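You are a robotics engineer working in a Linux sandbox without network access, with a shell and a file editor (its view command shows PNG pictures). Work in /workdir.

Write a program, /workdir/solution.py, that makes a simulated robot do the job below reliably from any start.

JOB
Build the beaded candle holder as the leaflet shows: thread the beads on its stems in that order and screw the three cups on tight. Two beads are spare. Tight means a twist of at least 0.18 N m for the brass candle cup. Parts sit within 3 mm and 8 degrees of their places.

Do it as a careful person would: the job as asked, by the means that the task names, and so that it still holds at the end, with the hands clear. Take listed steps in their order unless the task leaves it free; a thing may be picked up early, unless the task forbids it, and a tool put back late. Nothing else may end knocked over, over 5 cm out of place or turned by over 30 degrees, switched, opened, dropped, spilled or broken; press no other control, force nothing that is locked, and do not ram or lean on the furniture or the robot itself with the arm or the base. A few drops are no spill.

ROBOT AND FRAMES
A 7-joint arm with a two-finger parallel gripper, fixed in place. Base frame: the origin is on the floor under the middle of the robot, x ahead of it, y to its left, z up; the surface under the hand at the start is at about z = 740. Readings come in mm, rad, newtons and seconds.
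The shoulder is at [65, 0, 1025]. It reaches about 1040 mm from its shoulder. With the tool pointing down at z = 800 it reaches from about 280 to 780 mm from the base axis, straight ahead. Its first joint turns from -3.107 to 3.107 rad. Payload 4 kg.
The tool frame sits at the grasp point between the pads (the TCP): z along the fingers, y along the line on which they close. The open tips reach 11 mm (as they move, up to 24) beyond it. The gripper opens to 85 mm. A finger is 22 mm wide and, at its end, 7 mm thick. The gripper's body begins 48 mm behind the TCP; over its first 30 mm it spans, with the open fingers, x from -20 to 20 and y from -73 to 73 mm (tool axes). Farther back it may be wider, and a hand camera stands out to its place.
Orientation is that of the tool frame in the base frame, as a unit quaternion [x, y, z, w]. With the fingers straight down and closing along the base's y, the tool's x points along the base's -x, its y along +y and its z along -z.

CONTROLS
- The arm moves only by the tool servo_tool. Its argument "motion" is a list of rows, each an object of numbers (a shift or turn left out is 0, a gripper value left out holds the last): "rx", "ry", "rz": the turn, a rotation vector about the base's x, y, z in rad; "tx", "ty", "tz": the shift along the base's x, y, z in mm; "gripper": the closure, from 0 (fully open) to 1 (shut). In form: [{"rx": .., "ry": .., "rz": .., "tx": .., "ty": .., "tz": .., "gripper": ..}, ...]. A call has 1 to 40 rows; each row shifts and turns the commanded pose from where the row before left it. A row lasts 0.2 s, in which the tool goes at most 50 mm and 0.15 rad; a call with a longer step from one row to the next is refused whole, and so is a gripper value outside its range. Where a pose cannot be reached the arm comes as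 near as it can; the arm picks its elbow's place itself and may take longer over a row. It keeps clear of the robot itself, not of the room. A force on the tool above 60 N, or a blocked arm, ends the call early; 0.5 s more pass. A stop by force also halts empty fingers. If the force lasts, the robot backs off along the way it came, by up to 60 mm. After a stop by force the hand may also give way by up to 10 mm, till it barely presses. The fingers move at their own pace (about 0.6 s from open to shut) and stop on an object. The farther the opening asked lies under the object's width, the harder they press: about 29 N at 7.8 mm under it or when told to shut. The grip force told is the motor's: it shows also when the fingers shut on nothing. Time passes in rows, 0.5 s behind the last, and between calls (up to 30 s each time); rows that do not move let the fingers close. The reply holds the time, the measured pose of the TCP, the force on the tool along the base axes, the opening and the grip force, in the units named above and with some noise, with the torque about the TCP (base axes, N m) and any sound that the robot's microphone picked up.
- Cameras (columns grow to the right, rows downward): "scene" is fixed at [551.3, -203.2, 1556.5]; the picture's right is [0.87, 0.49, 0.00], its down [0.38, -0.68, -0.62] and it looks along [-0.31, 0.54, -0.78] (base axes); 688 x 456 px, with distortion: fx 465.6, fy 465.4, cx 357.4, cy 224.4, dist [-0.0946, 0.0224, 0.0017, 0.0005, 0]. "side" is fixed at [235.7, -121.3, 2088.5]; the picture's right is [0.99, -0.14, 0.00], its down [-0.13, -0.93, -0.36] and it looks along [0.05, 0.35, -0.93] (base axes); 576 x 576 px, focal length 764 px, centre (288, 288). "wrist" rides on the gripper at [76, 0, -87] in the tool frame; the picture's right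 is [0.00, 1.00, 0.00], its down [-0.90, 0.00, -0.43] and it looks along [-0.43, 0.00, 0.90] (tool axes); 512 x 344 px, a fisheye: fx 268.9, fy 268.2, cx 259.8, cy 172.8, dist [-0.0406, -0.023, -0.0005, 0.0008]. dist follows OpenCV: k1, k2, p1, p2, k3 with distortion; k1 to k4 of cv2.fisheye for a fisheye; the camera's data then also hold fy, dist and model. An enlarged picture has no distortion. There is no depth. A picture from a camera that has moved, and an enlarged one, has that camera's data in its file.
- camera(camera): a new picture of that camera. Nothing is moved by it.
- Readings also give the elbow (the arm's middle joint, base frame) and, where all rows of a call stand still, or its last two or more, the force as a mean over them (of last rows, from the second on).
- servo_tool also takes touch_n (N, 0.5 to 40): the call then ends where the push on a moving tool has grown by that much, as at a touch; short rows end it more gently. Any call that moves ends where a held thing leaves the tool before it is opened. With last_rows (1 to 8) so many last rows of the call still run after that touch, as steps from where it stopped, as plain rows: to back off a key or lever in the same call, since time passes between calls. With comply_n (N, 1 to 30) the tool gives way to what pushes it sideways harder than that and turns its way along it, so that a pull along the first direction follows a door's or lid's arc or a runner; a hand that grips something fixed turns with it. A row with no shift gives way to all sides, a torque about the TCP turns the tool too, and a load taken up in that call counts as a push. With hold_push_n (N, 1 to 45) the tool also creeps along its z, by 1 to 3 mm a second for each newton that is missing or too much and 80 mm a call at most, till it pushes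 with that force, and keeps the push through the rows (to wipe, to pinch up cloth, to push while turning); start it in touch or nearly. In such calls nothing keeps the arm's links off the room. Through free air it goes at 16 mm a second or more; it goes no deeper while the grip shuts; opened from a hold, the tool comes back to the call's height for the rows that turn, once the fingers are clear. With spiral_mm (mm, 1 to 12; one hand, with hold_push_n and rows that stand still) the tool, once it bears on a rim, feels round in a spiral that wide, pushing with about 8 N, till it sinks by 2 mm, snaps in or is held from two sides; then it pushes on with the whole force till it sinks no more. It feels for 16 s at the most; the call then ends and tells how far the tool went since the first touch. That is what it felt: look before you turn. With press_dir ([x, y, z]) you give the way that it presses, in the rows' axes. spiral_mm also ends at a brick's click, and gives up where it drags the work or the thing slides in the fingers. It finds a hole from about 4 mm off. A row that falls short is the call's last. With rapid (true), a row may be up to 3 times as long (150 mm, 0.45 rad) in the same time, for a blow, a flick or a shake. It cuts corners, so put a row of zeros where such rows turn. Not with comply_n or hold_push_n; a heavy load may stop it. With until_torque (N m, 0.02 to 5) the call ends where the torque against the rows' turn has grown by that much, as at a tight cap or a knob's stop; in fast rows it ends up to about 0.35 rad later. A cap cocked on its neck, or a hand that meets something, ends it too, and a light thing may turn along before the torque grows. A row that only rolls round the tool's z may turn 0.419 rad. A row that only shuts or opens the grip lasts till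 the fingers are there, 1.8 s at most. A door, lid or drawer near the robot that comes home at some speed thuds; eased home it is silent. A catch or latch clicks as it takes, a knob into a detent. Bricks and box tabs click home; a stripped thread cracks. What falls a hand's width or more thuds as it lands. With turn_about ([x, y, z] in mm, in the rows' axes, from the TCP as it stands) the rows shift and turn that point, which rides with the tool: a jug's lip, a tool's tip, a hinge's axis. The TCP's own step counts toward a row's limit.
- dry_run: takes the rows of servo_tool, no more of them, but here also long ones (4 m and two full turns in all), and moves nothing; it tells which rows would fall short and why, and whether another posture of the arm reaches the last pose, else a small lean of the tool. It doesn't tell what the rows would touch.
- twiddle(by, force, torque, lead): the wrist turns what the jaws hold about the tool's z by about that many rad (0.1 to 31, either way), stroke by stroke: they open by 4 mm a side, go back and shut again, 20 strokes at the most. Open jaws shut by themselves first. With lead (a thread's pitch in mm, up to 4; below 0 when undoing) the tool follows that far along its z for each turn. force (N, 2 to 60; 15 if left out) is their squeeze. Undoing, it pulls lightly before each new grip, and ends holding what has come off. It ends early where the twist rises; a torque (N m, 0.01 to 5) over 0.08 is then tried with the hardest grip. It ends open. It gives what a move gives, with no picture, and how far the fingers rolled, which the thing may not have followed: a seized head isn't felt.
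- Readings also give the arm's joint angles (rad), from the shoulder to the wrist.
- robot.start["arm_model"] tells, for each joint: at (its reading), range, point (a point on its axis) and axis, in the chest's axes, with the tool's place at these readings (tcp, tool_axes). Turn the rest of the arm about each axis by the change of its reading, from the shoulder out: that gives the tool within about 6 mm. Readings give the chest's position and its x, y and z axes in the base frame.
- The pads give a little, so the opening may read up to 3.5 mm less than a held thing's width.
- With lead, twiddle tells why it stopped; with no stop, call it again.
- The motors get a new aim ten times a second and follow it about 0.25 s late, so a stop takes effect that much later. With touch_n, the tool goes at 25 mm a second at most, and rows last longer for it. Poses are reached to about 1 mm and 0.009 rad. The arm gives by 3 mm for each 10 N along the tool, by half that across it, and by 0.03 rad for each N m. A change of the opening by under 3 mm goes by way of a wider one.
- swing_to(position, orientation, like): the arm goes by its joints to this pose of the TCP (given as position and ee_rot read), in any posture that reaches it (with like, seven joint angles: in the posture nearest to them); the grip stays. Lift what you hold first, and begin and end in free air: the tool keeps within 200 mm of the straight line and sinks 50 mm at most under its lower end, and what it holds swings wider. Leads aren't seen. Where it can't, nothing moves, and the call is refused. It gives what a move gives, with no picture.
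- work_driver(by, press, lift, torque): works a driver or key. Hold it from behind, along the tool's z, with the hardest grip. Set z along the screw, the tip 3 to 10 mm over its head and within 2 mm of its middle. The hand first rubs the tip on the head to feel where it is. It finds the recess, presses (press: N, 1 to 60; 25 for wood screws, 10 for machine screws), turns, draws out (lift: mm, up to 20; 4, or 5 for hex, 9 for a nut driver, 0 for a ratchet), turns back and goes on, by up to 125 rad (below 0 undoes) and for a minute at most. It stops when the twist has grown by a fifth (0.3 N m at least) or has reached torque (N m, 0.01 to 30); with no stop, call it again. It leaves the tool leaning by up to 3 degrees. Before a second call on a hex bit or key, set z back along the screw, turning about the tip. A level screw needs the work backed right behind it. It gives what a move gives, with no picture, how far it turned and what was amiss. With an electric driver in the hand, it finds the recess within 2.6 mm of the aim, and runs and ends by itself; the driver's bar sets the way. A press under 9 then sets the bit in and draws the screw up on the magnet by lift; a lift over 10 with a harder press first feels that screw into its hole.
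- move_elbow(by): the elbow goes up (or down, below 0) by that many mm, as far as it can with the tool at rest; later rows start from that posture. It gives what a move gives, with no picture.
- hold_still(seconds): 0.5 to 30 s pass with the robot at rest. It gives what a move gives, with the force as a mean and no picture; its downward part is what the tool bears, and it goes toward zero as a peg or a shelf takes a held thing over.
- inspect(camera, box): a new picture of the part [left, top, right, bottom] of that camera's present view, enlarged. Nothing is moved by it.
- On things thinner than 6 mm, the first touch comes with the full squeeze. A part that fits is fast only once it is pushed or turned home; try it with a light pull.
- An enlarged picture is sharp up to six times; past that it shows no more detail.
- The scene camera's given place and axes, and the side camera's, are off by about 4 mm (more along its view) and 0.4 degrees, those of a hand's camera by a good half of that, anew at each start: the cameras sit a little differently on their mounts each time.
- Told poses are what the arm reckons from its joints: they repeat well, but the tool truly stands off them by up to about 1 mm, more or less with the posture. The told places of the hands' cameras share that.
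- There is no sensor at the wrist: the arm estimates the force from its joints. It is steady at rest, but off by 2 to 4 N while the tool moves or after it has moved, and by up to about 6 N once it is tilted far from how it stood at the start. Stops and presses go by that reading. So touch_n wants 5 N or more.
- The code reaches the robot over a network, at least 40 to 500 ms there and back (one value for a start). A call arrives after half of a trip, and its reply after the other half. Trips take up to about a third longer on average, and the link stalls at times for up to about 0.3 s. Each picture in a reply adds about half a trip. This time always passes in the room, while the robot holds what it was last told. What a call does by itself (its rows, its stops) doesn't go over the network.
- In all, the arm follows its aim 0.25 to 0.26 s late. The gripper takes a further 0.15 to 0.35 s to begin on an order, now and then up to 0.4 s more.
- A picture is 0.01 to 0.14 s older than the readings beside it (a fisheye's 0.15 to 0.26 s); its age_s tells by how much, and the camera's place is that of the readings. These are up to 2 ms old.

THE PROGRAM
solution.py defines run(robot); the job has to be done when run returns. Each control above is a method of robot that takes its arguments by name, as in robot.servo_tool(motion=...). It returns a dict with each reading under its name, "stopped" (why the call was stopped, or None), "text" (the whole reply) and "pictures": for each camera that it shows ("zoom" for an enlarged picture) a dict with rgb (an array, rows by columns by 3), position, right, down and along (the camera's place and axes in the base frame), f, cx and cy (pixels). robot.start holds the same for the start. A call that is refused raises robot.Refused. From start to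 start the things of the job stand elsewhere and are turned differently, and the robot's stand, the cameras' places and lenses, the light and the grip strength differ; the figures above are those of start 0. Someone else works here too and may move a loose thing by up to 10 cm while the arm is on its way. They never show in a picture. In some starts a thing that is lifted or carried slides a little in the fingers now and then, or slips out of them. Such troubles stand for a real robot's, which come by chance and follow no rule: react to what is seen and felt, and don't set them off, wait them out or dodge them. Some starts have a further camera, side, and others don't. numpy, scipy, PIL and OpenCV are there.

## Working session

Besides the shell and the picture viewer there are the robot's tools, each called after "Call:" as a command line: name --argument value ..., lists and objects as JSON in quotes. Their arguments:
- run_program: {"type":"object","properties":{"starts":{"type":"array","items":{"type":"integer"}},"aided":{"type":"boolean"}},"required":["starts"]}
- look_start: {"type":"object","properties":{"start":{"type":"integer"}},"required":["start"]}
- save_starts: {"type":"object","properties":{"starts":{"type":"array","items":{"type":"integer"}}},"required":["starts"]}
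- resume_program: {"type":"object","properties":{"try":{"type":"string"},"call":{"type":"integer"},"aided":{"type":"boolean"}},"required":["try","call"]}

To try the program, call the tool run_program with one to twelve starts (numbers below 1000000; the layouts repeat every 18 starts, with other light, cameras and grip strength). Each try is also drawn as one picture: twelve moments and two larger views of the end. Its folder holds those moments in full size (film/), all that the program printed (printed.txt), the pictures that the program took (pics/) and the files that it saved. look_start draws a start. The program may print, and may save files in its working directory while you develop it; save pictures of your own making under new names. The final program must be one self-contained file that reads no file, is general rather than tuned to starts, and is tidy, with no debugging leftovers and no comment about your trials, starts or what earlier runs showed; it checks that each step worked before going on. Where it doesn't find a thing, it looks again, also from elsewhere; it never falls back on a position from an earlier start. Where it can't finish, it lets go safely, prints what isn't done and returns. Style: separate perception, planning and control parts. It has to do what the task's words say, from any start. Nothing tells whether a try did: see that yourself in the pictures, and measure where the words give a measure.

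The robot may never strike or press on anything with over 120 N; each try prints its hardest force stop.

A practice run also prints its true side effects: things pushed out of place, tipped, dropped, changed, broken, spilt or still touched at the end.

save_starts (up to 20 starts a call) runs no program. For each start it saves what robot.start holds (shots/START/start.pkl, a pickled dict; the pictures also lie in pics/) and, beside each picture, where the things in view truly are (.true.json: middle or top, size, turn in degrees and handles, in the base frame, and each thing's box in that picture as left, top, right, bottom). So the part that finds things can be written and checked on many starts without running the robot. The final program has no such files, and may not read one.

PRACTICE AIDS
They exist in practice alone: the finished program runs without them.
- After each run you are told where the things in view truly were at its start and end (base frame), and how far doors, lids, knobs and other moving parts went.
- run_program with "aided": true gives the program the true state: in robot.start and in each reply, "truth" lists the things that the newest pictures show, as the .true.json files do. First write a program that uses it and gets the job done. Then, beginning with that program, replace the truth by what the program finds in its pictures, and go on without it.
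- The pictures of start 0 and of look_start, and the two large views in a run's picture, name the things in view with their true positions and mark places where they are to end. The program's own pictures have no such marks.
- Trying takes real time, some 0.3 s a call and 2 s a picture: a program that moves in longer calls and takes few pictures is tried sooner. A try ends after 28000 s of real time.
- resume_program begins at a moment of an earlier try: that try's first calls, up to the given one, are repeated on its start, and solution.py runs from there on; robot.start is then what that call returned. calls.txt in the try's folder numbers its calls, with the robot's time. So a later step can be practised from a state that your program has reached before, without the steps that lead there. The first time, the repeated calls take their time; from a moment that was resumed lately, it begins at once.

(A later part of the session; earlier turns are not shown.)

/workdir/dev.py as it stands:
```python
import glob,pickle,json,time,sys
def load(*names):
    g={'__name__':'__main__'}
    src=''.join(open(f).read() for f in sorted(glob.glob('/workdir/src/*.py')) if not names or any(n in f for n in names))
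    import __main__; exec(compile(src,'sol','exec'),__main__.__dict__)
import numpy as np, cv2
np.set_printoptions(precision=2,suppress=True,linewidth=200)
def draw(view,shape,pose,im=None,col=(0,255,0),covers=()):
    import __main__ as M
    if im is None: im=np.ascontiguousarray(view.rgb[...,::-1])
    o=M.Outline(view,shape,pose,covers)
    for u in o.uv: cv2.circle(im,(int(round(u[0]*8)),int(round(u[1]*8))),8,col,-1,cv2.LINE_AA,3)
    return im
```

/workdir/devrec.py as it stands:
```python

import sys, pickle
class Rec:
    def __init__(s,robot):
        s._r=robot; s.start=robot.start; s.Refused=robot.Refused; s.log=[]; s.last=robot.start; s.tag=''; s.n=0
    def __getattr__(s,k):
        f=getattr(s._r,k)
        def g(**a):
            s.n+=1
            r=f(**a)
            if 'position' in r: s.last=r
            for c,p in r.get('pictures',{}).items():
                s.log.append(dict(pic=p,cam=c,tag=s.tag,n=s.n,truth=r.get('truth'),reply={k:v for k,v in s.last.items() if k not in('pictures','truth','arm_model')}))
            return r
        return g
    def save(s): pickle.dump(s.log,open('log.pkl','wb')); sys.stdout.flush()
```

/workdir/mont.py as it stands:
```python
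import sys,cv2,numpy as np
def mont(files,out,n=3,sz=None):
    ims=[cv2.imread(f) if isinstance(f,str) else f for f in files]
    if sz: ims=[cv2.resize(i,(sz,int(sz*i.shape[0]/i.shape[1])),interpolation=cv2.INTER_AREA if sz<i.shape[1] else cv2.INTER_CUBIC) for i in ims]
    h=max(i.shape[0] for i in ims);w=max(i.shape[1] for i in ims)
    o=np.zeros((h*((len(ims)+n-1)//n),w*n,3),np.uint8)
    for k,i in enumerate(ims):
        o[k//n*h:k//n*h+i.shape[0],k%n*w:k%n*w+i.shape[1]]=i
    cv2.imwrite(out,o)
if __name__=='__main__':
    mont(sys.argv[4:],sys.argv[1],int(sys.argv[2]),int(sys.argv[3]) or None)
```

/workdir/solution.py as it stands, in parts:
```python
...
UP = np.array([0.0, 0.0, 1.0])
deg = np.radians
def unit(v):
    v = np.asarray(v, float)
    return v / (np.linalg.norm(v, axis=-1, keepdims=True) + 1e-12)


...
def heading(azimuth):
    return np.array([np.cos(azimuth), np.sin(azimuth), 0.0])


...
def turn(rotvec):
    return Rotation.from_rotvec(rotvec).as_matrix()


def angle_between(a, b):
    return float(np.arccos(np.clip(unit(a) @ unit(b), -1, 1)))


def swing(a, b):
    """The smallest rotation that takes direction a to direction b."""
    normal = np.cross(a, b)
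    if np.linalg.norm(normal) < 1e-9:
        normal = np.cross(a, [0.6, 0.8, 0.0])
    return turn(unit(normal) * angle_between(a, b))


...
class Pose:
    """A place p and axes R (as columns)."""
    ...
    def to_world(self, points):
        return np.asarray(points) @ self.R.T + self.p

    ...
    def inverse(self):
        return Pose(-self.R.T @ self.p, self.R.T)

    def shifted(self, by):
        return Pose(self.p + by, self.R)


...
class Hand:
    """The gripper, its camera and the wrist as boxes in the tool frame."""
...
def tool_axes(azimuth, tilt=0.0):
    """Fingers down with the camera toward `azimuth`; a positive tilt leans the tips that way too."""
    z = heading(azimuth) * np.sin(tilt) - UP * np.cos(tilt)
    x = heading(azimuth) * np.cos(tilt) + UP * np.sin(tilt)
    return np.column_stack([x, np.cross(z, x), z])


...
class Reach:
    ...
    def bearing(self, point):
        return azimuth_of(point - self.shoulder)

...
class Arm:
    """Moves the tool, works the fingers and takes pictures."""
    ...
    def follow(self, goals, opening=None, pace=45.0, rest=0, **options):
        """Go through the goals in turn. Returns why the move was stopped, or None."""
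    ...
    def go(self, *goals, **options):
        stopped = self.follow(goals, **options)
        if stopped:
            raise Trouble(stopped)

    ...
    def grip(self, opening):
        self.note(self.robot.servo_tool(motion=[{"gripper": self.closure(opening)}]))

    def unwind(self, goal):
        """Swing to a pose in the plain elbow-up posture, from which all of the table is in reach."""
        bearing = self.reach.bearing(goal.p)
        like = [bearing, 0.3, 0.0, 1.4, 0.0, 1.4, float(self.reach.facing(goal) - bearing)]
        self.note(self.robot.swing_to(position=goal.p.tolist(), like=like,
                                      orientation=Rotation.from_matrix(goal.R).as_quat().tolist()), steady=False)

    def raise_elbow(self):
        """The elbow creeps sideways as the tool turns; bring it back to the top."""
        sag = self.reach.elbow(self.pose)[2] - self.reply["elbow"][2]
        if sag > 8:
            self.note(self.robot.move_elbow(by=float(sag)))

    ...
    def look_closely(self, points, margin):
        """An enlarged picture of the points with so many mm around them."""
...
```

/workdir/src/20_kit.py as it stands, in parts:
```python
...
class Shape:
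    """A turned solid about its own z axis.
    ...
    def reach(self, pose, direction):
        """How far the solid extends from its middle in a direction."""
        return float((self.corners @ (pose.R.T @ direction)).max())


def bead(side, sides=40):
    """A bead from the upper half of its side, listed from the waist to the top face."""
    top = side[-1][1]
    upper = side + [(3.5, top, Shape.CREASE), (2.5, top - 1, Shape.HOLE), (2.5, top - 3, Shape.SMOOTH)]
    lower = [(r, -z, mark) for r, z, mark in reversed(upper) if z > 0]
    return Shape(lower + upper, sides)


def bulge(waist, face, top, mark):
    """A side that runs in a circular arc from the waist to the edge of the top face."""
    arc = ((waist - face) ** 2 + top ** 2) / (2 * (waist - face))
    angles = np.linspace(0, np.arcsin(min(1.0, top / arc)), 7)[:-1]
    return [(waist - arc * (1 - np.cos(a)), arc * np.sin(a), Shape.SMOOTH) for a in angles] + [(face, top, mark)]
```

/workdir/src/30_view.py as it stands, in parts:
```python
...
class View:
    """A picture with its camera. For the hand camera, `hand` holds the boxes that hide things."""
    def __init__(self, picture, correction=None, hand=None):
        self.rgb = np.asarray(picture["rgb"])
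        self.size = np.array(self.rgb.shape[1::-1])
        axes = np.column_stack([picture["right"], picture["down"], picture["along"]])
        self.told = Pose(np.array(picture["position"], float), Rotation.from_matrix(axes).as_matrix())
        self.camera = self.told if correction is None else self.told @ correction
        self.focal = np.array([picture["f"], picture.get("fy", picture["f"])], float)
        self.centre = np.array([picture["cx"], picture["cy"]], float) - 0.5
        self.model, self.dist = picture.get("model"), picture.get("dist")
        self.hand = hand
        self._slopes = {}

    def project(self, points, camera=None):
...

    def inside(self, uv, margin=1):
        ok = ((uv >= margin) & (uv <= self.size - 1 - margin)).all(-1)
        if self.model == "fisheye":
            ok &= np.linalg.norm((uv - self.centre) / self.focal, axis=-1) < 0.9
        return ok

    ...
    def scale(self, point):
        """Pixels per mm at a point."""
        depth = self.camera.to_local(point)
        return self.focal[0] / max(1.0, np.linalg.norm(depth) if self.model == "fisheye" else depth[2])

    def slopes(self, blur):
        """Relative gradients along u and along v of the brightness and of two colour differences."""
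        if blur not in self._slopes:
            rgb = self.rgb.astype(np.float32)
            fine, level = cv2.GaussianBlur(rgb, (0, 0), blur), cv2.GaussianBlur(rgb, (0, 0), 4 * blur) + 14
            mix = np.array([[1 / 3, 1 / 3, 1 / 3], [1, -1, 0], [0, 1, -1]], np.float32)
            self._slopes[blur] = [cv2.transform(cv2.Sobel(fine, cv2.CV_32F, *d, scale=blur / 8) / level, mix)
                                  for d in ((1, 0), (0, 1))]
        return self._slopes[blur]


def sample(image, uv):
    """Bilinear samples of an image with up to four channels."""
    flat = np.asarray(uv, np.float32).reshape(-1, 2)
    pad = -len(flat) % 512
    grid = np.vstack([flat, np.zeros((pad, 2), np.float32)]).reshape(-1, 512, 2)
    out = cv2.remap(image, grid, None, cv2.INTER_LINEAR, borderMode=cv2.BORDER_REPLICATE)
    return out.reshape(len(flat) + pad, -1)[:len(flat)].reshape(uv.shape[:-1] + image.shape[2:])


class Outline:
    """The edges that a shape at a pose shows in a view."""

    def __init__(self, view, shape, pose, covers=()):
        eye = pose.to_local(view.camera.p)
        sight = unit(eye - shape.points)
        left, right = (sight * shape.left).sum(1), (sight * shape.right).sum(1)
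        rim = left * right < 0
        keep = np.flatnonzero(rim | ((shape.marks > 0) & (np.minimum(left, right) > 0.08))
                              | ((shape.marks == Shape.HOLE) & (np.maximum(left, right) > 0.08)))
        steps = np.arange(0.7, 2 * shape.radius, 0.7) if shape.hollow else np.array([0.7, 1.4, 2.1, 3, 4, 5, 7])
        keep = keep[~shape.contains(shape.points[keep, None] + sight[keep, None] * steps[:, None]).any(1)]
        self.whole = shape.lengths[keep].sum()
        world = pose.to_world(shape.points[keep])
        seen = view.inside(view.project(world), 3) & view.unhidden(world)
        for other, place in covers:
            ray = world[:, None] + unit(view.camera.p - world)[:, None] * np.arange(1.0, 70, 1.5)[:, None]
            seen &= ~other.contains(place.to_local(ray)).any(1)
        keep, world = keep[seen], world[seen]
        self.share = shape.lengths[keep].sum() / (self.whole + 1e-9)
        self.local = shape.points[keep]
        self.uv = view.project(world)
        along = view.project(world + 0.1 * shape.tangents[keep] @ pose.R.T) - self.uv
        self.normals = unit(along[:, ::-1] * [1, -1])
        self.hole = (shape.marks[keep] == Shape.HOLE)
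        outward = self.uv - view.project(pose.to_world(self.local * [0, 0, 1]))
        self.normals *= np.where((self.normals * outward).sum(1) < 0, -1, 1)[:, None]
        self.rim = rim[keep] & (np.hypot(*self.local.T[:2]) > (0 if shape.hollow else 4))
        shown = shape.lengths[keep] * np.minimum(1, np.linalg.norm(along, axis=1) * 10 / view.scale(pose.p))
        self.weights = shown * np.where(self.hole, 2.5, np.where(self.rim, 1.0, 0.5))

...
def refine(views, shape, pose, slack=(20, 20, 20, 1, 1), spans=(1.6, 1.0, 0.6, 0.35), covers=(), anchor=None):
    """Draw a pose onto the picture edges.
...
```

View /workdir/v/a.png

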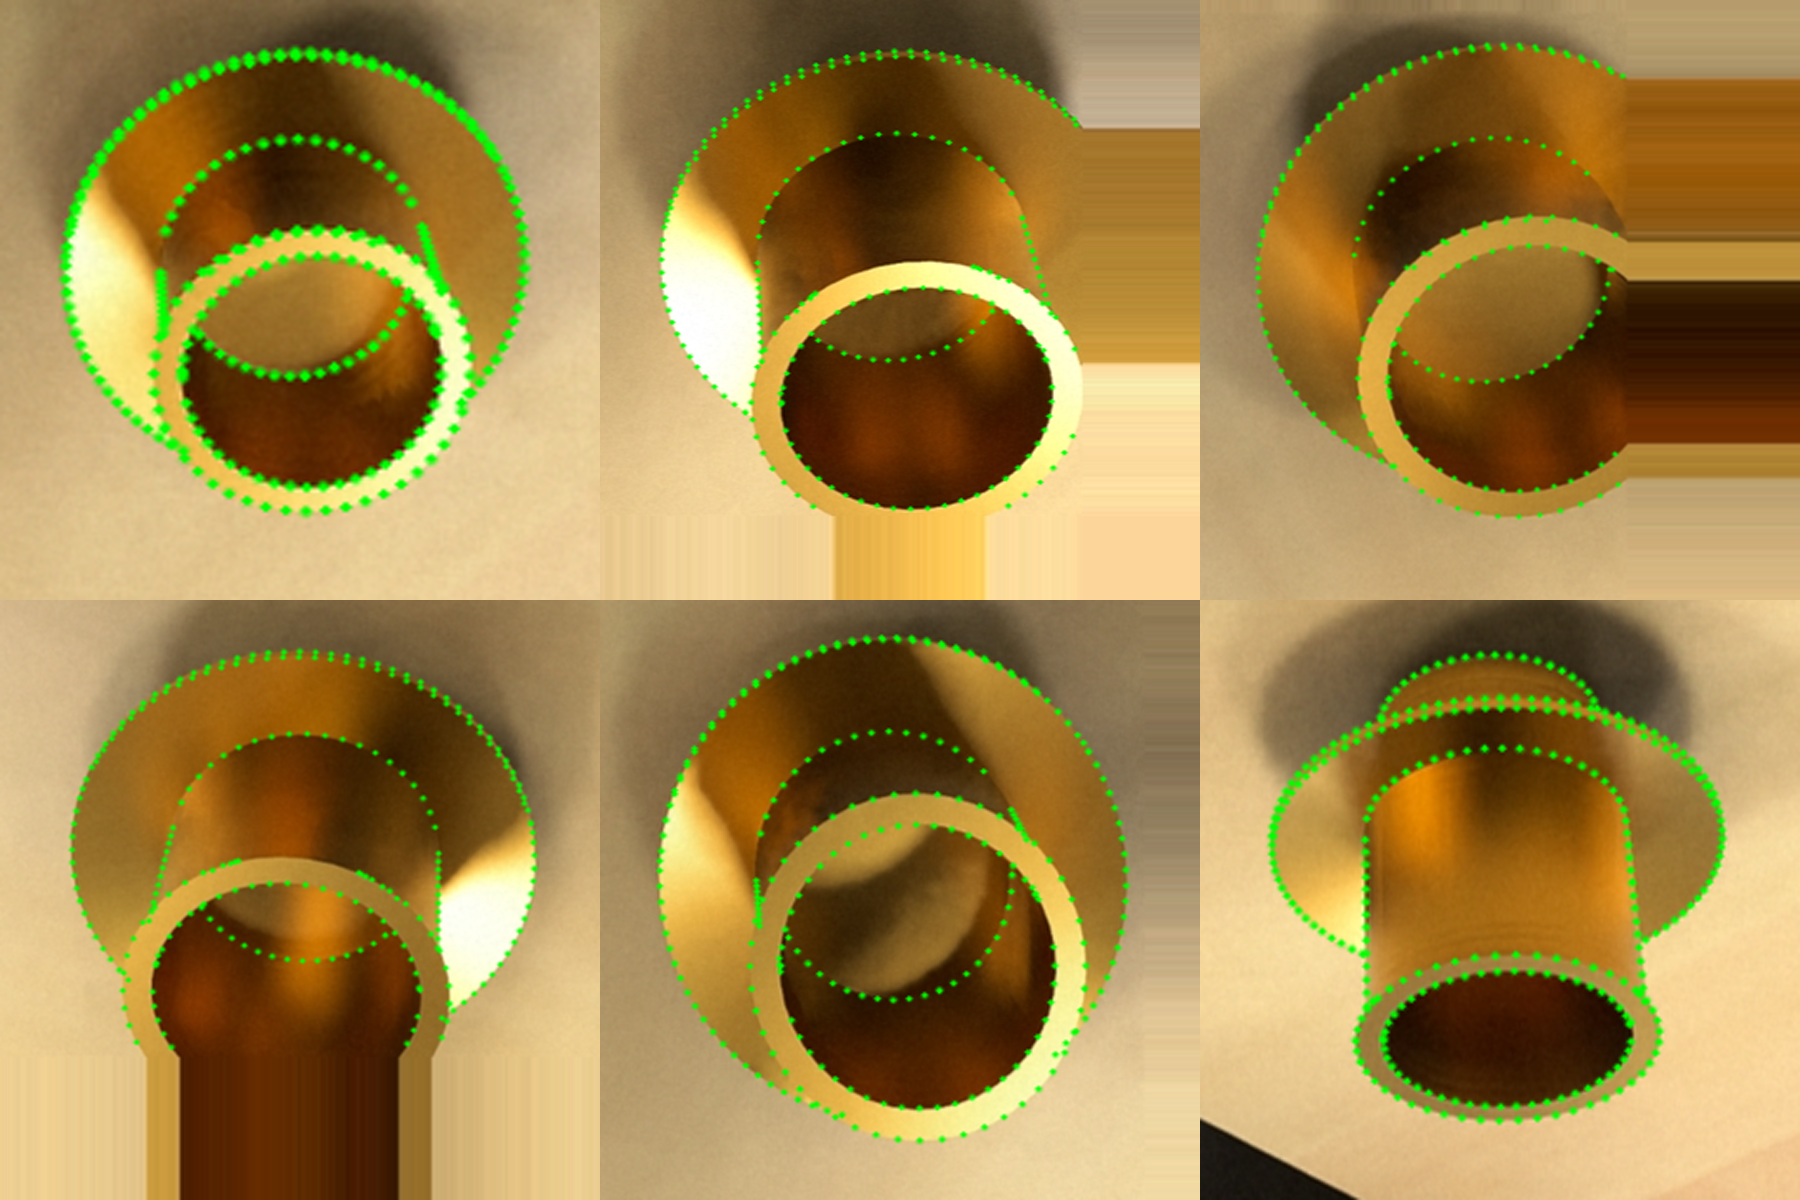

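```bash
cd /workdir && cat >> src/20_kit.py <<'E'


@dataclass(frozen=True)
class Kind:
    """A sort of part: its shape, its width between the pads, and where along its axis the pads take it."""
    shape: Shape
    width: float
    hold: float = 0.0


_, EDGE = Shape.SMOOTH, Shape.CREASE
KINDS = {
    "orange": Kind(bead([(13.37, 4.0, EDGE), (6.94, 11.5, EDGE)], sides=8), 27.0),
    "white": Kind(bead([(14.86, 3.5, EDGE), (13.35, 5.0, EDGE)]), 30.0),
    "blue": Kind(bead(bulge(13.2, 7.0, 11.5, _)), 27.0),
    "teal": Kind(bead(bulge(14.72, 10.4, 8.0, EDGE)), 30.0),
    "red": Kind(bead(bulge(11.31, 8.8, 14.0, EDGE)), 23.0),
    "black": Kind(bead([(12.88, 8.5, EDGE), (11.4, 10.0, EDGE)]), 26.0),
    "cup": Kind(Shape([(2.5, -17, _), (2.5, -19, _), (11.65, -19, _), (11.65, -11, _), (22.85, -4.2, EDGE),
                       (22.85, -3.0, EDGE), (13.3, -5.6, EDGE), (13.3, 17, _), (14.45, 19, EDGE), (11.8, 19, EDGE),
                       (11.0, -5, _), (0.01, -5, _)], sides=48, hollow=True), 28.0, 10.0),
}
STEM_TIP = Shape([(2, -30, _), (2, -12.1, EDGE), (2, -1.05, EDGE), (1, 0, EDGE), (0.01, 0, _)], sides=24)
E
python3 - <<'E'
import re
p='/workdir/src/30_view.py'; s=open(p).read()
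s=s.replace("""        keep = np.flatnonzero(rim | ((shape.marks > 0) & (np.minimum(left, right) > 0.08))
                              | ((shape.marks == Shape.HOLE) & (np.maximum(left, right) > 0.08)))
""","""        keep = np.flatnonzero(rim | ((shape.marks > 0) & (np.maximum(left, right) > 0.08)))
""")
s+='''

def scan(view, shape, guesses, within, covers=(), rise=None):
    """Slide each guessed pose up to `within` mm across the picture. Returns (score, pose) pairs, best first.

    The poses slide in the plane across `rise`, or across the line of sight if that is left out.
    """
    middle = np.mean([guess.p for guess in guesses], axis=0)
    shrink = min(1.0, 2.0 / view.scale(middle))
    layers = view.edge_layers(round(shrink, 2))
    shrink, span = layers.shape[2] / view.size[0], int(within * view.scale(middle) * shrink) + 1
    layers = np.pad(layers, ((0, 0), (span, span), (span, span)))
    away = np.hypot(*np.mgrid[-span:span + 1, -span:span + 1]) / span
    results = []
    for guess in guesses:
        outline = Outline(view, shape, guess, covers)
        if len(outline.uv) < 8:
            continue
        cells = np.round((outline.uv + 0.5) * shrink - 0.5).astype(int)
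        ways = np.round(np.arctan2(*outline.normals.T[::-1]) / np.pi * len(layers)).astype(int) % len(layers)
        total = np.zeros(away.shape, np.float32)
        for (u, v), way, weight in zip(cells, ways, outline.weights / outline.weights.sum()):
            total += np.float32(weight) * layers[way, v:v + 2 * span + 1, u:u + 2 * span + 1]
        total *= 1 - 0.1 * away ** 2
        v, u = np.unravel_index(total.argmax(), total.shape)
        ray = view.ray(view.project(guess.p) + np.array([u - span, v - span]) / shrink)
        normal = ray if rise is None else rise
        place = view.camera.p + ray * ((guess.p - view.camera.p) @ normal) / (ray @ normal)
        results.append((float(total[v, u]), Pose(place, guess.R)))
    return sorted(results, key=lambda result: -result[0])
'''
s=s.replace('''    def inside(self, uv, margin=1):''','''    def ray(self, uv):
        """The line of sight through a pixel."""
        target = (np.asarray(uv, float) - self.centre) / self.focal
        xy = target.copy()
        for _ in range(12):
            off = np.linalg.norm(xy) + 1e-9
            ray = self.camera.R @ (np.r_[xy / off * np.sin(off), np.cos(off)] if self.model == "fisheye" else np.r_[xy, 1])
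            xy += target - (self.project(self.camera.p + 100 * ray) - self.centre) / self.focal
        return unit(ray)

    def inside(self, uv, margin=1):''')
s=s.replace('''        return self._slopes[blur]
''','''        return self._slopes[blur]

    def edge_layers(self, shrink):
        """Edge strength from 0 to 1 across eight directions, in a reduced picture."""
        if shrink not in self._layers:
            along_u, along_v = (cv2.resize(g, None, fx=shrink, fy=shrink, interpolation=cv2.INTER_AREA)
                                for g in self.slopes(1.2 if shrink > 0.4 else 2.4))
            across = np.array([np.linalg.norm(along_u * np.cos(a) + along_v * np.sin(a), axis=-1)
                               for a in np.arange(8) * np.pi / 8], np.float32)
            strength = across.max(0) + 1e-6
            layers = (across / strength) ** 6 * strength ** 2 / (strength ** 2 + 0.025 ** 2)
            self._layers[shrink] = np.array([cv2.GaussianBlur(layer, (0, 0), 0.8) for layer in layers])
        return self._layers[shrink]
''').replace("self._slopes = {}","self._slopes, self._layers = {}, {}")
open(p,'w').write(s)
E
cat > exp.py <<'E'
def spins(shape): return [0,.26,.52] if shape.faceted else [0]
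def best_fit(v,shape,guesses,within,rise=None,covers=(),**k):
    c=scan(v,shape,guesses,within,covers,rise)[:4]
    return max([refine([v],shape,p,covers=covers,**k) for s,p in c],key=lambda f:f.support)
def ang(p): return round(np.degrees(angle_between(p.axis,UP)),1)
class X:
  def __init__(s,robot):
    s.r=robot; s.a=Arm(robot); np.set_printoptions(precision=2,suppress=True,linewidth=200)
    s.a.correction=Pose(np.array([.3,-.1,.17]))
    s.tips=[np.array(t) for t in [(238,570,880.2),(298,509.3,900.2),(358,448.6,880.2)]]
    s.az=deg(45)
  def st(s,m):
    r=s.a.reply; print(m,'t',r['time'],'p',s.a.pose.p,'F',r['wrist_force'],r.get('mean force'),'M',r['moment'],'op',r['opening'],r['grasp_force'],r['stopped'],r.get('heard')); sys.stdout.flush()
  def over(s,g,**k):
    a=s.a; a.go(Pose(np.r_[a.pose.p[:2],max(a.pose.p[2],985)],a.pose.R),Pose(np.r_[g.p[:2],985],g.R),g,rest=2,**k); a.raise_elbow()
  def pick(s,name,P,az=None,tilt=0):
    a=s.a; K=KINDS[name]; sh=K.shape; P=np.array(P,float); s.r.tag='pick '+name
    R=tool_axes(a.reach.bearing(P)+(az or 0),tilt)
    s.over(Pose(P-R[:,2]*(70+K.hold),R),opening=K.width+16)
    v=a.look_closely(P,sh.radius+14)
    f=best_fit(v,sh,[Pose(P,turn([0,0,x])) for x in spins(sh)],12,UP,slack=(20,20,20,1,1))
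    print('found',name,f.pose.p,f.support,f.hole,ang(f.pose))
    floor=f.pose.p[2]-sh.height/2; floor=740 if floor<742.5 else 745
    ray=unit(f.pose.p-v.camera.p); P=f.pose.p+ray*(floor+sh.height/2-f.pose.p[2])/ray[2]
    tip=Hand.tip(K.width)
    if name=='cup': g=Pose(P+UP*(-3+3+tip),R)
    else:
        low=tip*np.cos(tilt)+11*abs(np.sin(tilt)); z=floor+2+low
        g=Pose(P-R[:,2]*(z-P[2])/np.cos(tilt),R)
    a.go(Pose(g.p-R[:,2]*30,R)); print(a.follow([g],pace=8,touch_n=6,rest=1)); s.st('down')
    a.grip(0); s.st('grip')
    held=a.pose.inverse()@Pose(P,f.pose.R)
    a.go(a.command.shifted(UP*40),rest=2); s.r.tag='held '+name
    v=a.look_closely(a.pose.to_world(held.p),sh.radius+8)
    f=best_fit(v,sh,[a.pose@held@Pose(np.zeros(3),turn([0,0,x])) for x in spins(sh)],6)
    h=a.pose.inverse()@f.pose; print('held',held.p,held.axis,'->',h.p,h.axis,f.support,f.share,f.hole); s.st('lift')
    return h
  def thread(s,name,h,k,depth,az=0,release=True):
    a=s.a; sh=KINDS[name].shape; s.r.tag='thread '+name
    R=tool_axes(s.az+az); R=swing(R@h.axis,UP)@R
    def pose(gap,back=0): return Pose(s.tips[k]+UP*(gap+sh.height/2)-R@h.p-heading(s.az+az)*back,R)
    s.over(pose(12,sh.radius+8))
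    v=a.look_closely([s.tips[k]-UP*8,a.pose.to_world(h.p)],sh.radius+5)
    f=best_fit(v,sh,[a.pose@h],5); h=a.pose.inverse()@f.pose
    t=best_fit(v,STEM_TIP,[Pose(s.tips[k])],5,UP,covers=[(sh,f.pose)],slack=(20,20,.05,.002,1))
    print('hover held',h.p,h.axis,f.support,'tip',t.pose.p,t.support,t.share); s.tips[k]=t.pose.p
    R=swing(R@h.axis,UP)@R
    a.go(pose(12),pose(3),pace=15,rest=2); s.st('above'); e=a.pose.p-pose(3).p; print('err',e)
    a.look_closely([a.pose.to_world(h.p)],sh.radius+12)
    print(a.follow([pose(-min(8,depth))],pace=2.5,touch_n=6,rest=2)); s.st('in'); print('err',a.pose.p-pose(-8).p)
    if depth>8: print(a.follow([pose(-depth)],pace=6,touch_n=8,rest=2)); s.st('deep')
    v=a.look_closely([a.pose.to_world(h.p),s.tips[k]],sh.radius+8)
    f=best_fit(v,sh,[a.pose@h],5); print('in-hand now',(a.pose.inverse()@f.pose).p,(a.pose.inverse()@f.pose).axis,f.support)
    if release:
        a.grip(KINDS[name].width+14); s.st('released')
        a.go(Pose(np.r_[a.command.p[:2],s.tips[k][2]+45],R),rest=1); s.st('up'); a.look_closely([s.tips[k]-UP*110,s.tips[k]],25)
    s.r.save()
def run(robot):
    sys.stdout=open('log.txt','w'); robot=Rec(robot); x=X(robot); a=x.a; b=a.reach.bearing(a.pose.p)
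    a.unwind(Pose(a.reach.shoulder*[1,1,0]+heading(b)*450+UP*1100,tool_axes(b)))
    try:
      for n,P,k,d,t in [('orange',(281,344,751.5),2,50,0),('white',(386,144,745),2,50,0),('blue',(448,254,756.5),2,45,0),('teal',(576,138,748),2,45,30),('red',(287,253,754),2,38,0)]:
        h=x.pick(n,P,tilt=deg(t)); x.thread(n,h,k,d)
      h=x.pick('cup',(49,519.6,759)); x.thread('cup',h,2,8,release=False)
    finally: robot.save()
E
cat > build.sh <<'E'
#!/bin/sh
# ./build.sh exp.py  -> dev build ;  ./build.sh -> final
cd /workdir; if [ -n "$1" ]; then cat src/*.py devrec.py "$@" > solution.py; else cat src/*.py > solution.py; fi
python3 -c "import solution" && wc -l solution.py
E
chmod +x build.sh; ./build.sh exp.py; cat > t4.py <<'E'
from dev import *; load(); exec(open('exp.py').read())
L=pickle.load(open('runs/009_start0/log.pkl','rb'))
P={'tip':[298,509.3,900],'orange':[281,344,751.5],'blue':[448,254,756.5],'red':[287,253,754],'white':[386,144,745],'teal':[470,105,748]}
for l in L:
    k=l['tag']; sh=STEM_TIP if k=='tip' else KINDS[k].shape; v=View(l['pic']); t=time.time()
    f=best_fit(v,sh,[Pose(np.array(P[k])+[3,-3,0],turn([0,0,x])) for x in spins(sh)],8,UP,slack=(20,20,.05,.002,1) if k=='tip' else (20,20,20,1,1))
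    print(k,f.pose.p-P[k],round(f.support,2),round(f.hole,2),ang(f.pose),round(time.time()-t,2))
E
python3 t4.py
```

```text
714 solution.py
tip [-0.72 -0.43  0.  ] 0.66 0.0 0.0 0.08
tip [-0.35  0.24  0.  ] 0.69 0.0 0.0 0.06
tip [ 8.34 -4.57 -0.  ] 0.31 0.0 0.0 0.07
tip [-0.5  -0.17  0.  ] 0.76 0.0 0.0 0.06
tip [-0.03 -0.49  0.  ] 0.8 0.0 0.0 0.06
tip [-0.01 -0.5   0.  ] 0.8 0.0 0.0 0.06
orange [0.54 0.63 0.67] 0.87 0.0 0.4 0.1
orange [1.04 0.77 0.34] 0.89 0.0 0.2 0.1
orange [0.85 0.38 0.94] 0.9 0.0 0.2 0.1
orange [0.67 0.32 0.47] 0.9 0.0 0.3 0.09
blue [0.29 0.59 0.7 ] 0.82 0.8 0.5 0.06
blue [0.47 0.26 0.45] 0.78 0.56 0.5 0.06
blue [1.04 0.39 1.27] 0.85 0.82 1.1 0.07
blue [0.21 0.09 1.31] 0.76 0.73 1.8 0.06
blue [ 0.15 -0.56  0.86] 0.72 0.37 0.4 0.07
red [ 0.31 -0.05  0.33] 0.87 0.85 0.2 0.07
red [0.72 0.19 0.41] 0.85 0.83 0.3 0.07
red [ 0.45 -0.21  1.09] 0.89 0.86 0.4 0.07
red [ 0.25 -0.18  0.42] 0.88 0.88 0.3 0.07
white [0.66 0.11 0.31] 0.81 0.85 0.2 0.08
white [0.88 0.21 0.35] 0.81 0.8 0.4 0.08
white [0.57 0.09 0.7 ] 0.86 0.86 0.4 0.07
white [ 0.39 -0.35  0.71] 0.83 0.85 0.3 0.07
white [ 0.05 -0.9  -0.05] 0.79 0.77 1.9 0.08
teal [1.25 0.68 0.55] 0.89 0.88 1.4 0.06
teal [ 1.15  0.73 -0.15] 0.89 0.82 1.2 0.07
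teal [0.84 0.72 0.21] 0.84 0.92 1.7 0.07
teal [0.88 0.78 0.82] 0.88 0.85 1.1 0.06
teal [0.92 0.02 0.48] 0.75 0.46 0.5 0.07
```

Call:
run_program --starts '[0]'

```text
start 0: the program ran to its end; ended at 156 s after 99 calls; force stops 0; side effects: candle cup0 is still touched; picture: runs/010_start0/film.png
truly, at the start (base frame, mm): orange bicone bead middle [281.0, 344.0, 751.0], turned 22.0 degrees; white disc bead middle [232.0, 678.0, 750.0], turned 116.0 degrees; blue round bead middle [125.0, 379.0, 751.0], turned 150.0 degrees; teal wheel bead middle [-65.0, 660.0, 748.0], turned -27.0 degrees; red barrel bead middle [287.0, 253.0, 754.0], turned -98.0 degrees; black drum bead middle [54.0, 724.0, 755.0], turned 71.0 degrees; white disc bead middle [623.0, 233.0, 745.0], turned 174.0 degrees; red barrel bead middle [138.0, 439.0, 754.0], turned 135.0 degrees; teal wheel bead middle [576.0, 138.0, 748.0], turned 131.0 degrees; orange bicone bead middle [198.0, 396.0, 751.0], turned 176.0 degrees; blue round bead middle [179.0, 700.0, 756.0], turned -155.0 degrees; orange bicone bead middle [468.0, 473.0, 751.0], turned -136.0 degrees; white disc bead middle [386.0, 144.0, 745.0], turned -176.0 degrees; blue round bead middle [448.0, 254.0, 756.0], turned -29.0 degrees; teal wheel bead middle [470.0, 105.0, 748.0], turned -137.0 degrees; red barrel bead middle [246.0, 453.0, 754.0], turned -145.0 degrees
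truly, at the end (base frame, mm): orange bicone bead middle [357.0, 449.0, 781.0], turned 16.0 degrees; white disc bead middle [232.0, 678.0, 750.0], turned 116.0 degrees; blue round bead middle [125.0, 379.0, 751.0], turned 150.0 degrees; teal wheel bead middle [-65.0, 660.0, 748.0], turned -27.0 degrees; red barrel bead middle [358.0, 449.0, 856.0], turned -101.0 degrees; black drum bead middle [54.0, 724.0, 755.0], turned 71.0 degrees; white disc bead middle [623.0, 233.0, 745.0], turned 174.0 degrees; red barrel bead middle [138.0, 439.0, 754.0], turned 135.0 degrees; teal wheel bead middle [357.0, 449.0, 834.0], turned 163.0 degrees; orange bicone bead middle [198.0, 396.0, 751.0], turned 176.0 degrees; blue round bead middle [179.0, 700.0, 756.0], turned -155.0 degrees; orange bicone bead middle [468.0, 473.0, 751.0], turned -136.0 degrees; white disc bead middle [357.0, 448.0, 798.0], turned -152.0 degrees; blue round bead middle [357.0, 449.0, 814.0], turned -11.0 degrees; teal wheel bead middle [470.0, 105.0, 748.0], turned -137.0 degrees; red barrel bead middle [246.0, 453.0, 754.0], turned -145.0 degrees
```

```bash
cd /workdir && cat runs/010_start0/log.txt; tail -22 runs/010_start0/calls.txt | cut -c1-200; cat > lg.py <<'E'
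import sys,pickle,cv2,numpy as np
from mont import mont
# lg.py run ncols size idx...
L=pickle.load(open(sys.argv[1]+'/log.pkl','rb'))
if len(sys.argv)<3: print([(i,l['tag'],l['n'],l['cam']) for i,l in enumerate(L)]); sys.exit()
idx=[]
for a in sys.argv[4:]: idx+=list(range(len(L))[slice(*[int(x) if x else None for x in a.split(':')])]) if ':' in a else [int(a)]
ims=[]
for i in idx:
    p=L[i]['pic']['rgb']; im=np.ascontiguousarray(p[...,::-1]) if p.ndim==3 else cv2.imdecode(p,1)
    cv2.putText(im,f"{i} {L[i]['tag']}",(4,20),0,.6,(0,0,0),4); cv2.putText(im,f"{i} {L[i]['tag']}",(4,20),0,.6,(255,255,255),1); ims.append(im)
mont(ims,'v/a.png',int(sys.argv[2]),int(sys.argv[3]))
E
python3 lg.py runs/010_start0 6 330 0:
```

```text
found orange [282.01 344.29 752.2 ] 0.8533920839321797 0.0 0.5
None
down t 13.1 p [282.2 344.5 765.4] F [0.3, 0.7, 0.7] None M [-0.08, -0.17, 0.21] op 43.0 0.0 None None
grip t 14.8 p [282.3 344.6 765.5] F [0.6, 0.6, 0.3] [0.58, 0.54, 0.64] M [0.0, -0.19, 0.13] op 26.2 29.2 None None
held [-0.72 -0.03 14.  ] [-0.01 -0.01 -1.  ] -> [-0.63  0.36 13.45] [-0.   -0.01 -1.  ] 0.8516395529402095 0.923444609549143 0.0
lift t 16.3 p [281.8 344.1 804.7] F [-0.8, 1.3, -0.7] [-0.97, 1.01, -0.67] M [-0.35, -0.37, -0.14] op 26.2 28.9 None None
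hover held [-0.41  0.22 14.05] [-0.   -0.01 -1.  ] 0.785540015253743 tip [358.07 449.22 880.2 ] 0.6675027344755269 0.9999999999877924
above t 22.8 p [358.7 449.9 908.4] F [-0.4, 1.7, -0.1] [-0.45, 1.59, -0.38] M [-0.47, -0.47, 0.07] op 26.2 29.3 None None
err [ 0.37  0.26 -0.34]
None
in t 25.3 p [358.4 449.9 896.9] F [0.6, 0.9, 1.2] [0.41, 1.0, 0.96] M [-0.13, -0.18, 0.01] op 26.2 28.7 None None
err [ 0.07  0.26 -0.84]
None
deep t 28.2 p [358.5 449.8 855.2] F [-0.2, 1.5, -0.2] [-0.17, 1.41, -0.23] M [-0.25, -0.41, 0.17] op 26.2 28.8 None None
in-hand now [-0.36 -0.01 13.35] [-0.01 -0.01 -1.  ] 0.5864485951745175
released t 29.5 p [358.6 449.9 855.2] F [-0.3, 1.1, -0.1] [-0.26, 1.2, -0.11] M [-0.2, -0.36, 0.18] op 41.3 0.0 None None
up t 31.1 p [358.5 449.7 924.8] F [0.5, 1.6, -0.2] None M [-0.27, -0.02, 0.02] op 41.3 0.1 None None
found white [386.55 143.8  745.39] 0.8151808481625878 0.7952227423779854 0.3
None
down t 38.9 p [386.4 143.9 765.1] F [0.3, 1.3, 0.0] None M [-0.31, -0.18, 0.05] op 46.5 0.2 None None
grip t 40.6 p [386.2 144.1 765. ] F [1.7, 1.4, 0.6] [1.11, 1.27, 0.33] M [-0.35, -0.03, 0.01] op 30.1 29.2 None None
held [ 0.01  0.42 20.  ] [-0. -0. -1.] -> [-0.4  -0.11 20.09] [-0.  0. -1.] 0.7585873043973077 0.8836770954777943 0.7934101685805148
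lift t 42.1 p [386.3 144.3 805.1] F [1.2, 0.3, 0.0] [1.4, 0.28, 0.14] M [-0.02, -0.07, 0.11] op 30.1 28.5 None None
hover held [-0.07  0.17 19.78] [-0.  0. -1.] 0.8097248241856 tip [357.88 448.96 880.2 ] 0.6517579026639847 0.9999999999878698
above t 49.4 p [357.6 449.5 908. ] F [1.1, 1.4, -0.2] [1.05, 1.66, 0.01] M [-0.22, -0.16, 0.07] op 30.1 28.6 None None
err [-0.23  0.35  0.02]
None
in t 51.8 p [358.3 449.3 897. ] F [0.3, 0.7, -0.5] [0.36, 0.78, -0.48] M [-0.11, -0.49, 0.17] op 30.1 28.5 None None
err [0.47 0.15 0.02]
None
deep t 54.7 p [357.7 449.1 854.6] F [0.1, 1.1, -0.7] [-0.08, 1.03, -0.37] M [-0.25, -0.29, 0.29] op 30.1 29.1 None None
in-hand now [-0.05  0.29 19.33] [-0.01 -0.   -1.  ] 0.6400922792729875
released t 56.0 p [357.7 449.1 854.7] F [0.0, 1.1, -0.5] [-0.02, 0.99, -0.47] M [-0.28, -0.42, 0.33] op 44.4 0.1 None None
up t 57.5 p [357.6 448.8 925.7] F [1.7, -0.1, -0.9] None M [-0.11, -0.09, 0.06] op 44.4 0.1 None None
found blue [449.05 254.27 758.07] 0.7838461944129551 0.7465777653913703 0.9
None
down t 65.0 p [448.2 253.7 770.3] F [1.0, -0.3, 1.1] None M [-0.27, -0.07, 0.04] op 43.0 0.1 None None
grip t 66.7 p [448.3 253.8 770.4] F [1.3, -0.1, 0.5] [1.2, -0.2, 0.56] M [-0.21, -0.05, 0.01] op 26.9 28.6 None None
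held [ 0.07  0.02 13.9 ] [-0.01 -0.   -1.  ] -> [ 0.22 -0.16 13.79] [-0.01 -0.01 -1.  ] 0.8406266541734356 0.9049764019106246 0.8166810891077464
lift t 68.2 p [448.2 253.2 810.8] F [0.6, 0.0, -1.2] [0.66, 0.08, -0.65] M [-0.1, -0.32, -0.12] op 26.9 28.7 None None
hover held [ 0.56 -0.05 13.36] [-0.01 -0.01 -1.  ] 0.8281104315890558 tip [358.29 449.56 880.2 ] 0.6286683294577492 0.9999999999877924
above t 75.0 p [358.2 449.6 908. ] F [0.3, -0.3, -0.1] [0.55, 0.12, 0.02] M [0.0, -0.16, 0.16] op 26.9 28.5 None None
err [ 0.14  0.5  -0.06]
None
in t 77.5 p [358.1 449.6 897.2] F [0.1, 0.1, 0.7] [0.04, -0.01, 0.8] M [-0.24, -0.39, 0.12] op 26.9 28.6 None None
err [0.04 0.5  0.14]
None
deep t 80.3 p [357.7 449.3 859.6] F [1.5, 1.0, 0.3] [1.41, 1.11, 0.1] M [-0.24, 0.04, 0.03] op 26.9 29.1 None None
in-hand now [ 0.64 -0.21 13.48] [-0.02 -0.01 -1.  ] 0.6384220592731491
released t 81.6 p [357.7 449.4 859.7] F [1.8, 1.1, 0.3] [1.71, 1.26, 0.29] M [-0.29, 0.03, -0.07] op 40.9 0.0 None None
up t 83.2 p [357.8 448.8 924.9] F [-0.2, 2.0, -1.3] None M [-0.33, -0.36, 0.03] op 40.9 0.0 None None
found teal [576.83 138.45 748.48] 0.8258993897778006 0.5681712261629264 0.4
None
down t 91.5 p [565.7 136.  767.5] F [0.0, 0.1, 0.9] None M [-0.12, -0.28, -0.08] op 45.8 0.0 None None
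grip t 93.3 p [565.9 135.7 767.8] F [0.1, -0.1, 1.4] [0.14, -0.27, 1.32] M [-0.21, -0.3, 0.06] op 29.7 28.8 None None
held [-0.07  0.15 22.8 ] [ 0.5   0.01 -0.87] -> [ 0.23  0.04 22.13] [ 0.48  0.04 -0.88] 0.6195951249250297 0.9175527051134373 0.012814929070111858
lift t 94.9 p [566.1 135.6 807.4] F [0.4, -0.7, 0.5] [0.18, -0.43, 0.69] M [-0.1, -0.19, -0.06] op 29.7 28.4 None None
hover held [ 0.12  0.32 22.59] [ 0.47  0.04 -0.88] 0.7230769822064226 tip [357.8  448.99 880.2 ] 0.7521456389607208 0.9999999999869614
above t 102.5 p [348.9 441.7 910.9] F [1.5, -0.1, 1.8] [1.66, -0.26, 1.64] M [-0.32, -0.11, -0.05] op 29.7 29.1 None None
err [-0.42 -0.47 -0.1 ]
None
in t 105.0 p [349.3 442.2 899.9] F [0.9, -0.3, 1.3] [0.93, -0.24, 1.18] M [-0.21, -0.14, 0.0] op 29.7 28.7 None None
err [-0.02  0.03 -0.1 ]
None
deep t 107.8 p [349.5 442.3 862.5] F [1.7, -0.6, 1.6] [1.17, -0.65, 1.79] M [-0.18, 0.04, 0.16] op 29.7 29.0 None None
in-hand now [ 0.48  0.13 21.86] [ 0.5   0.04 -0.86] 0.6158262601472796
released t 109.1 p [349.5 442.5 862.7] F [1.8, -0.5, 1.3] [1.74, -0.65, 1.4] M [-0.14, -0.02, 0.15] op 44.4 0.1 None None
up t 110.7 p [348.8 442.4 925.1] F [0.8, 0.4, 2.1] None M [-0.32, -0.16, -0.05] op 44.4 0.1 None None
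found red [287.89 253.08 754.65] 0.8566056255989548 0.8358067355320454 0.2
None
down t 118.2 p [287.9 252.9 765.8] F [0.9, 0.7, -0.4] None M [-0.21, -0.07, 0.04] op 39.2 0.0 None None
grip t 119.5 p [287.8 252.9 765.7] F [0.7, 0.8, -0.1] [0.85, 0.72, -0.21] M [-0.13, -0.14, 0.16] op 22.4 28.9 None None
held [-0.1  -0.04 11.7 ] [-0.01 -0.   -1.  ] -> [-0.4  -0.11 11.68] [-0. -0. -1.] 0.8826499991395043 0.7457147533549928 0.7888247464414441
lift t 121.1 p [288.1 252.5 806.1] F [1.4, -0.2, -0.2] [1.35, -0.05, -0.09] M [-0.15, -0.05, 0.09] op 22.4 28.5 None None
hover held [-0.18  0.05 12.05] [-0.   -0.01 -1.  ] 0.8807409189209648 tip [358.29 449.37 880.2 ] 0.6775868815601676 0.9999999999877924
above t 127.7 p [358.2 448.7 909.8] F [-0.3, 0.6, 0.0] [-0.13, 0.8, 0.26] M [-0.21, -0.29, -0.13] op 22.4 28.6 None None
err [-0.25 -0.8   0.55]
None
in t 130.1 p [358.7 449.  898.4] F [1.3, 0.4, 0.5] [1.18, 0.47, 0.61] M [-0.29, -0.07, 0.14] op 22.4 29.1 None None
err [ 0.25 -0.5   0.15]
None
deep t 132.6 p [358.1 449.5 868.6] F [0.5, 0.0, -0.8] [0.72, 0.19, -1.16] M [0.02, -0.07, 0.01] op 22.4 28.7 None None
in-hand now [-0.25  0.39 11.77] [-0.01 -0.   -1.  ] 0.6620810111690834
released t 133.8 p [358.1 449.5 868.7] F [0.8, -0.1, -0.9] [0.64, -0.1, -0.91] M [-0.07, -0.09, 0.02] op 36.8 0.1 None None
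up t 135.2 p [358.7 449.  925.2] F [1.3, 0.3, -0.5] None M [-0.14, -0.06, 0.06] op 37.1 0.0 None None
found cup [ 48.96 519.29 759.02] 0.8013943264516677 0.0 0.2
None
down t 143.3 p [ 49.6 519.2 782.4] F [0.4, 0.4, 0.3] None M [-0.25, -0.15, 0.24] op 44.1 0.2 None None
grip t 145.0 p [ 49.6 519.3 782.6] F [0.0, 0.5, -0.2] [0.07, 0.44, 0.05] M [-0.15, -0.13, 0.1] op 27.6 28.3 None None
held [-0.01 -0.71 23.6 ] [ 0. -0. -1.] -> [-0.03  0.38 24.13] [ 0.01 -0.   -1.  ] 0.8028367568416107 0.764354188369407 0.0
lift t 146.5 p [ 49.4 519.  823.3] F [2.4, 1.2, -1.2] [1.77, 0.98, -1.17] M [-0.3, 0.02, 0.14] op 27.6 28.3 None None
hover held [ 0.03  0.19 24.24] [ 0.01  0.   -1.  ] 0.7646188685229022 tip [357.79 448.75 880.2 ] 0.5776545859088065 0.9999999999877142
above t 153.6 p [357.1 448.  926.8] F [2.1, 1.2, -0.8] [2.12, 1.13, -0.65] M [-0.25, 0.04, 0.03] op 27.6 28.9 None None
err [-0.39 -0.74  0.36]
stopped in row 9: the force on the tool changed by as much as was asked; the commanded pose now lies on the row's line, as far along as the tool got
in t 156.0 p [357.2 448.6 915.2] F [-0.2, -0.2, -0.1] [-0.37, -0.11, -0.39] M [-0.2, -0.18, 0.11] op 27.3 28.4 stopped in row 9: the force on the tool changed by as much as was asked; the commanded pose now lies on the row's line, as far along as the tool got None
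err [-0.29 -0.14 -0.24]
in-hand now [ 0.06  0.26 24.05] [ 0.01 -0.   -1.  ] 0.8094878508380571
78 125.6 s inspect
79 127.7 s servo_tool
80 127.7 s inspect
81 130.1 s servo_tool
82 132.6 s servo_tool
83 132.6 s inspect
84 133.8 s servo_tool
85 135.2 s servo_tool
86 135.2 s inspect
87 140.1 s servo_tool
88 140.1 s inspect
89 141.2 s servo_tool
90 143.3 s servo_tool
91 145.0 s servo_tool
92 146.5 s servo_tool
93 146.6 s inspect
94 151.3 s servo_tool
95 151.3 s inspect
96 153.6 s servo_tool
97 153.7 s inspect
98 156.0 s servo_tool
99 156.0 s inspect
```

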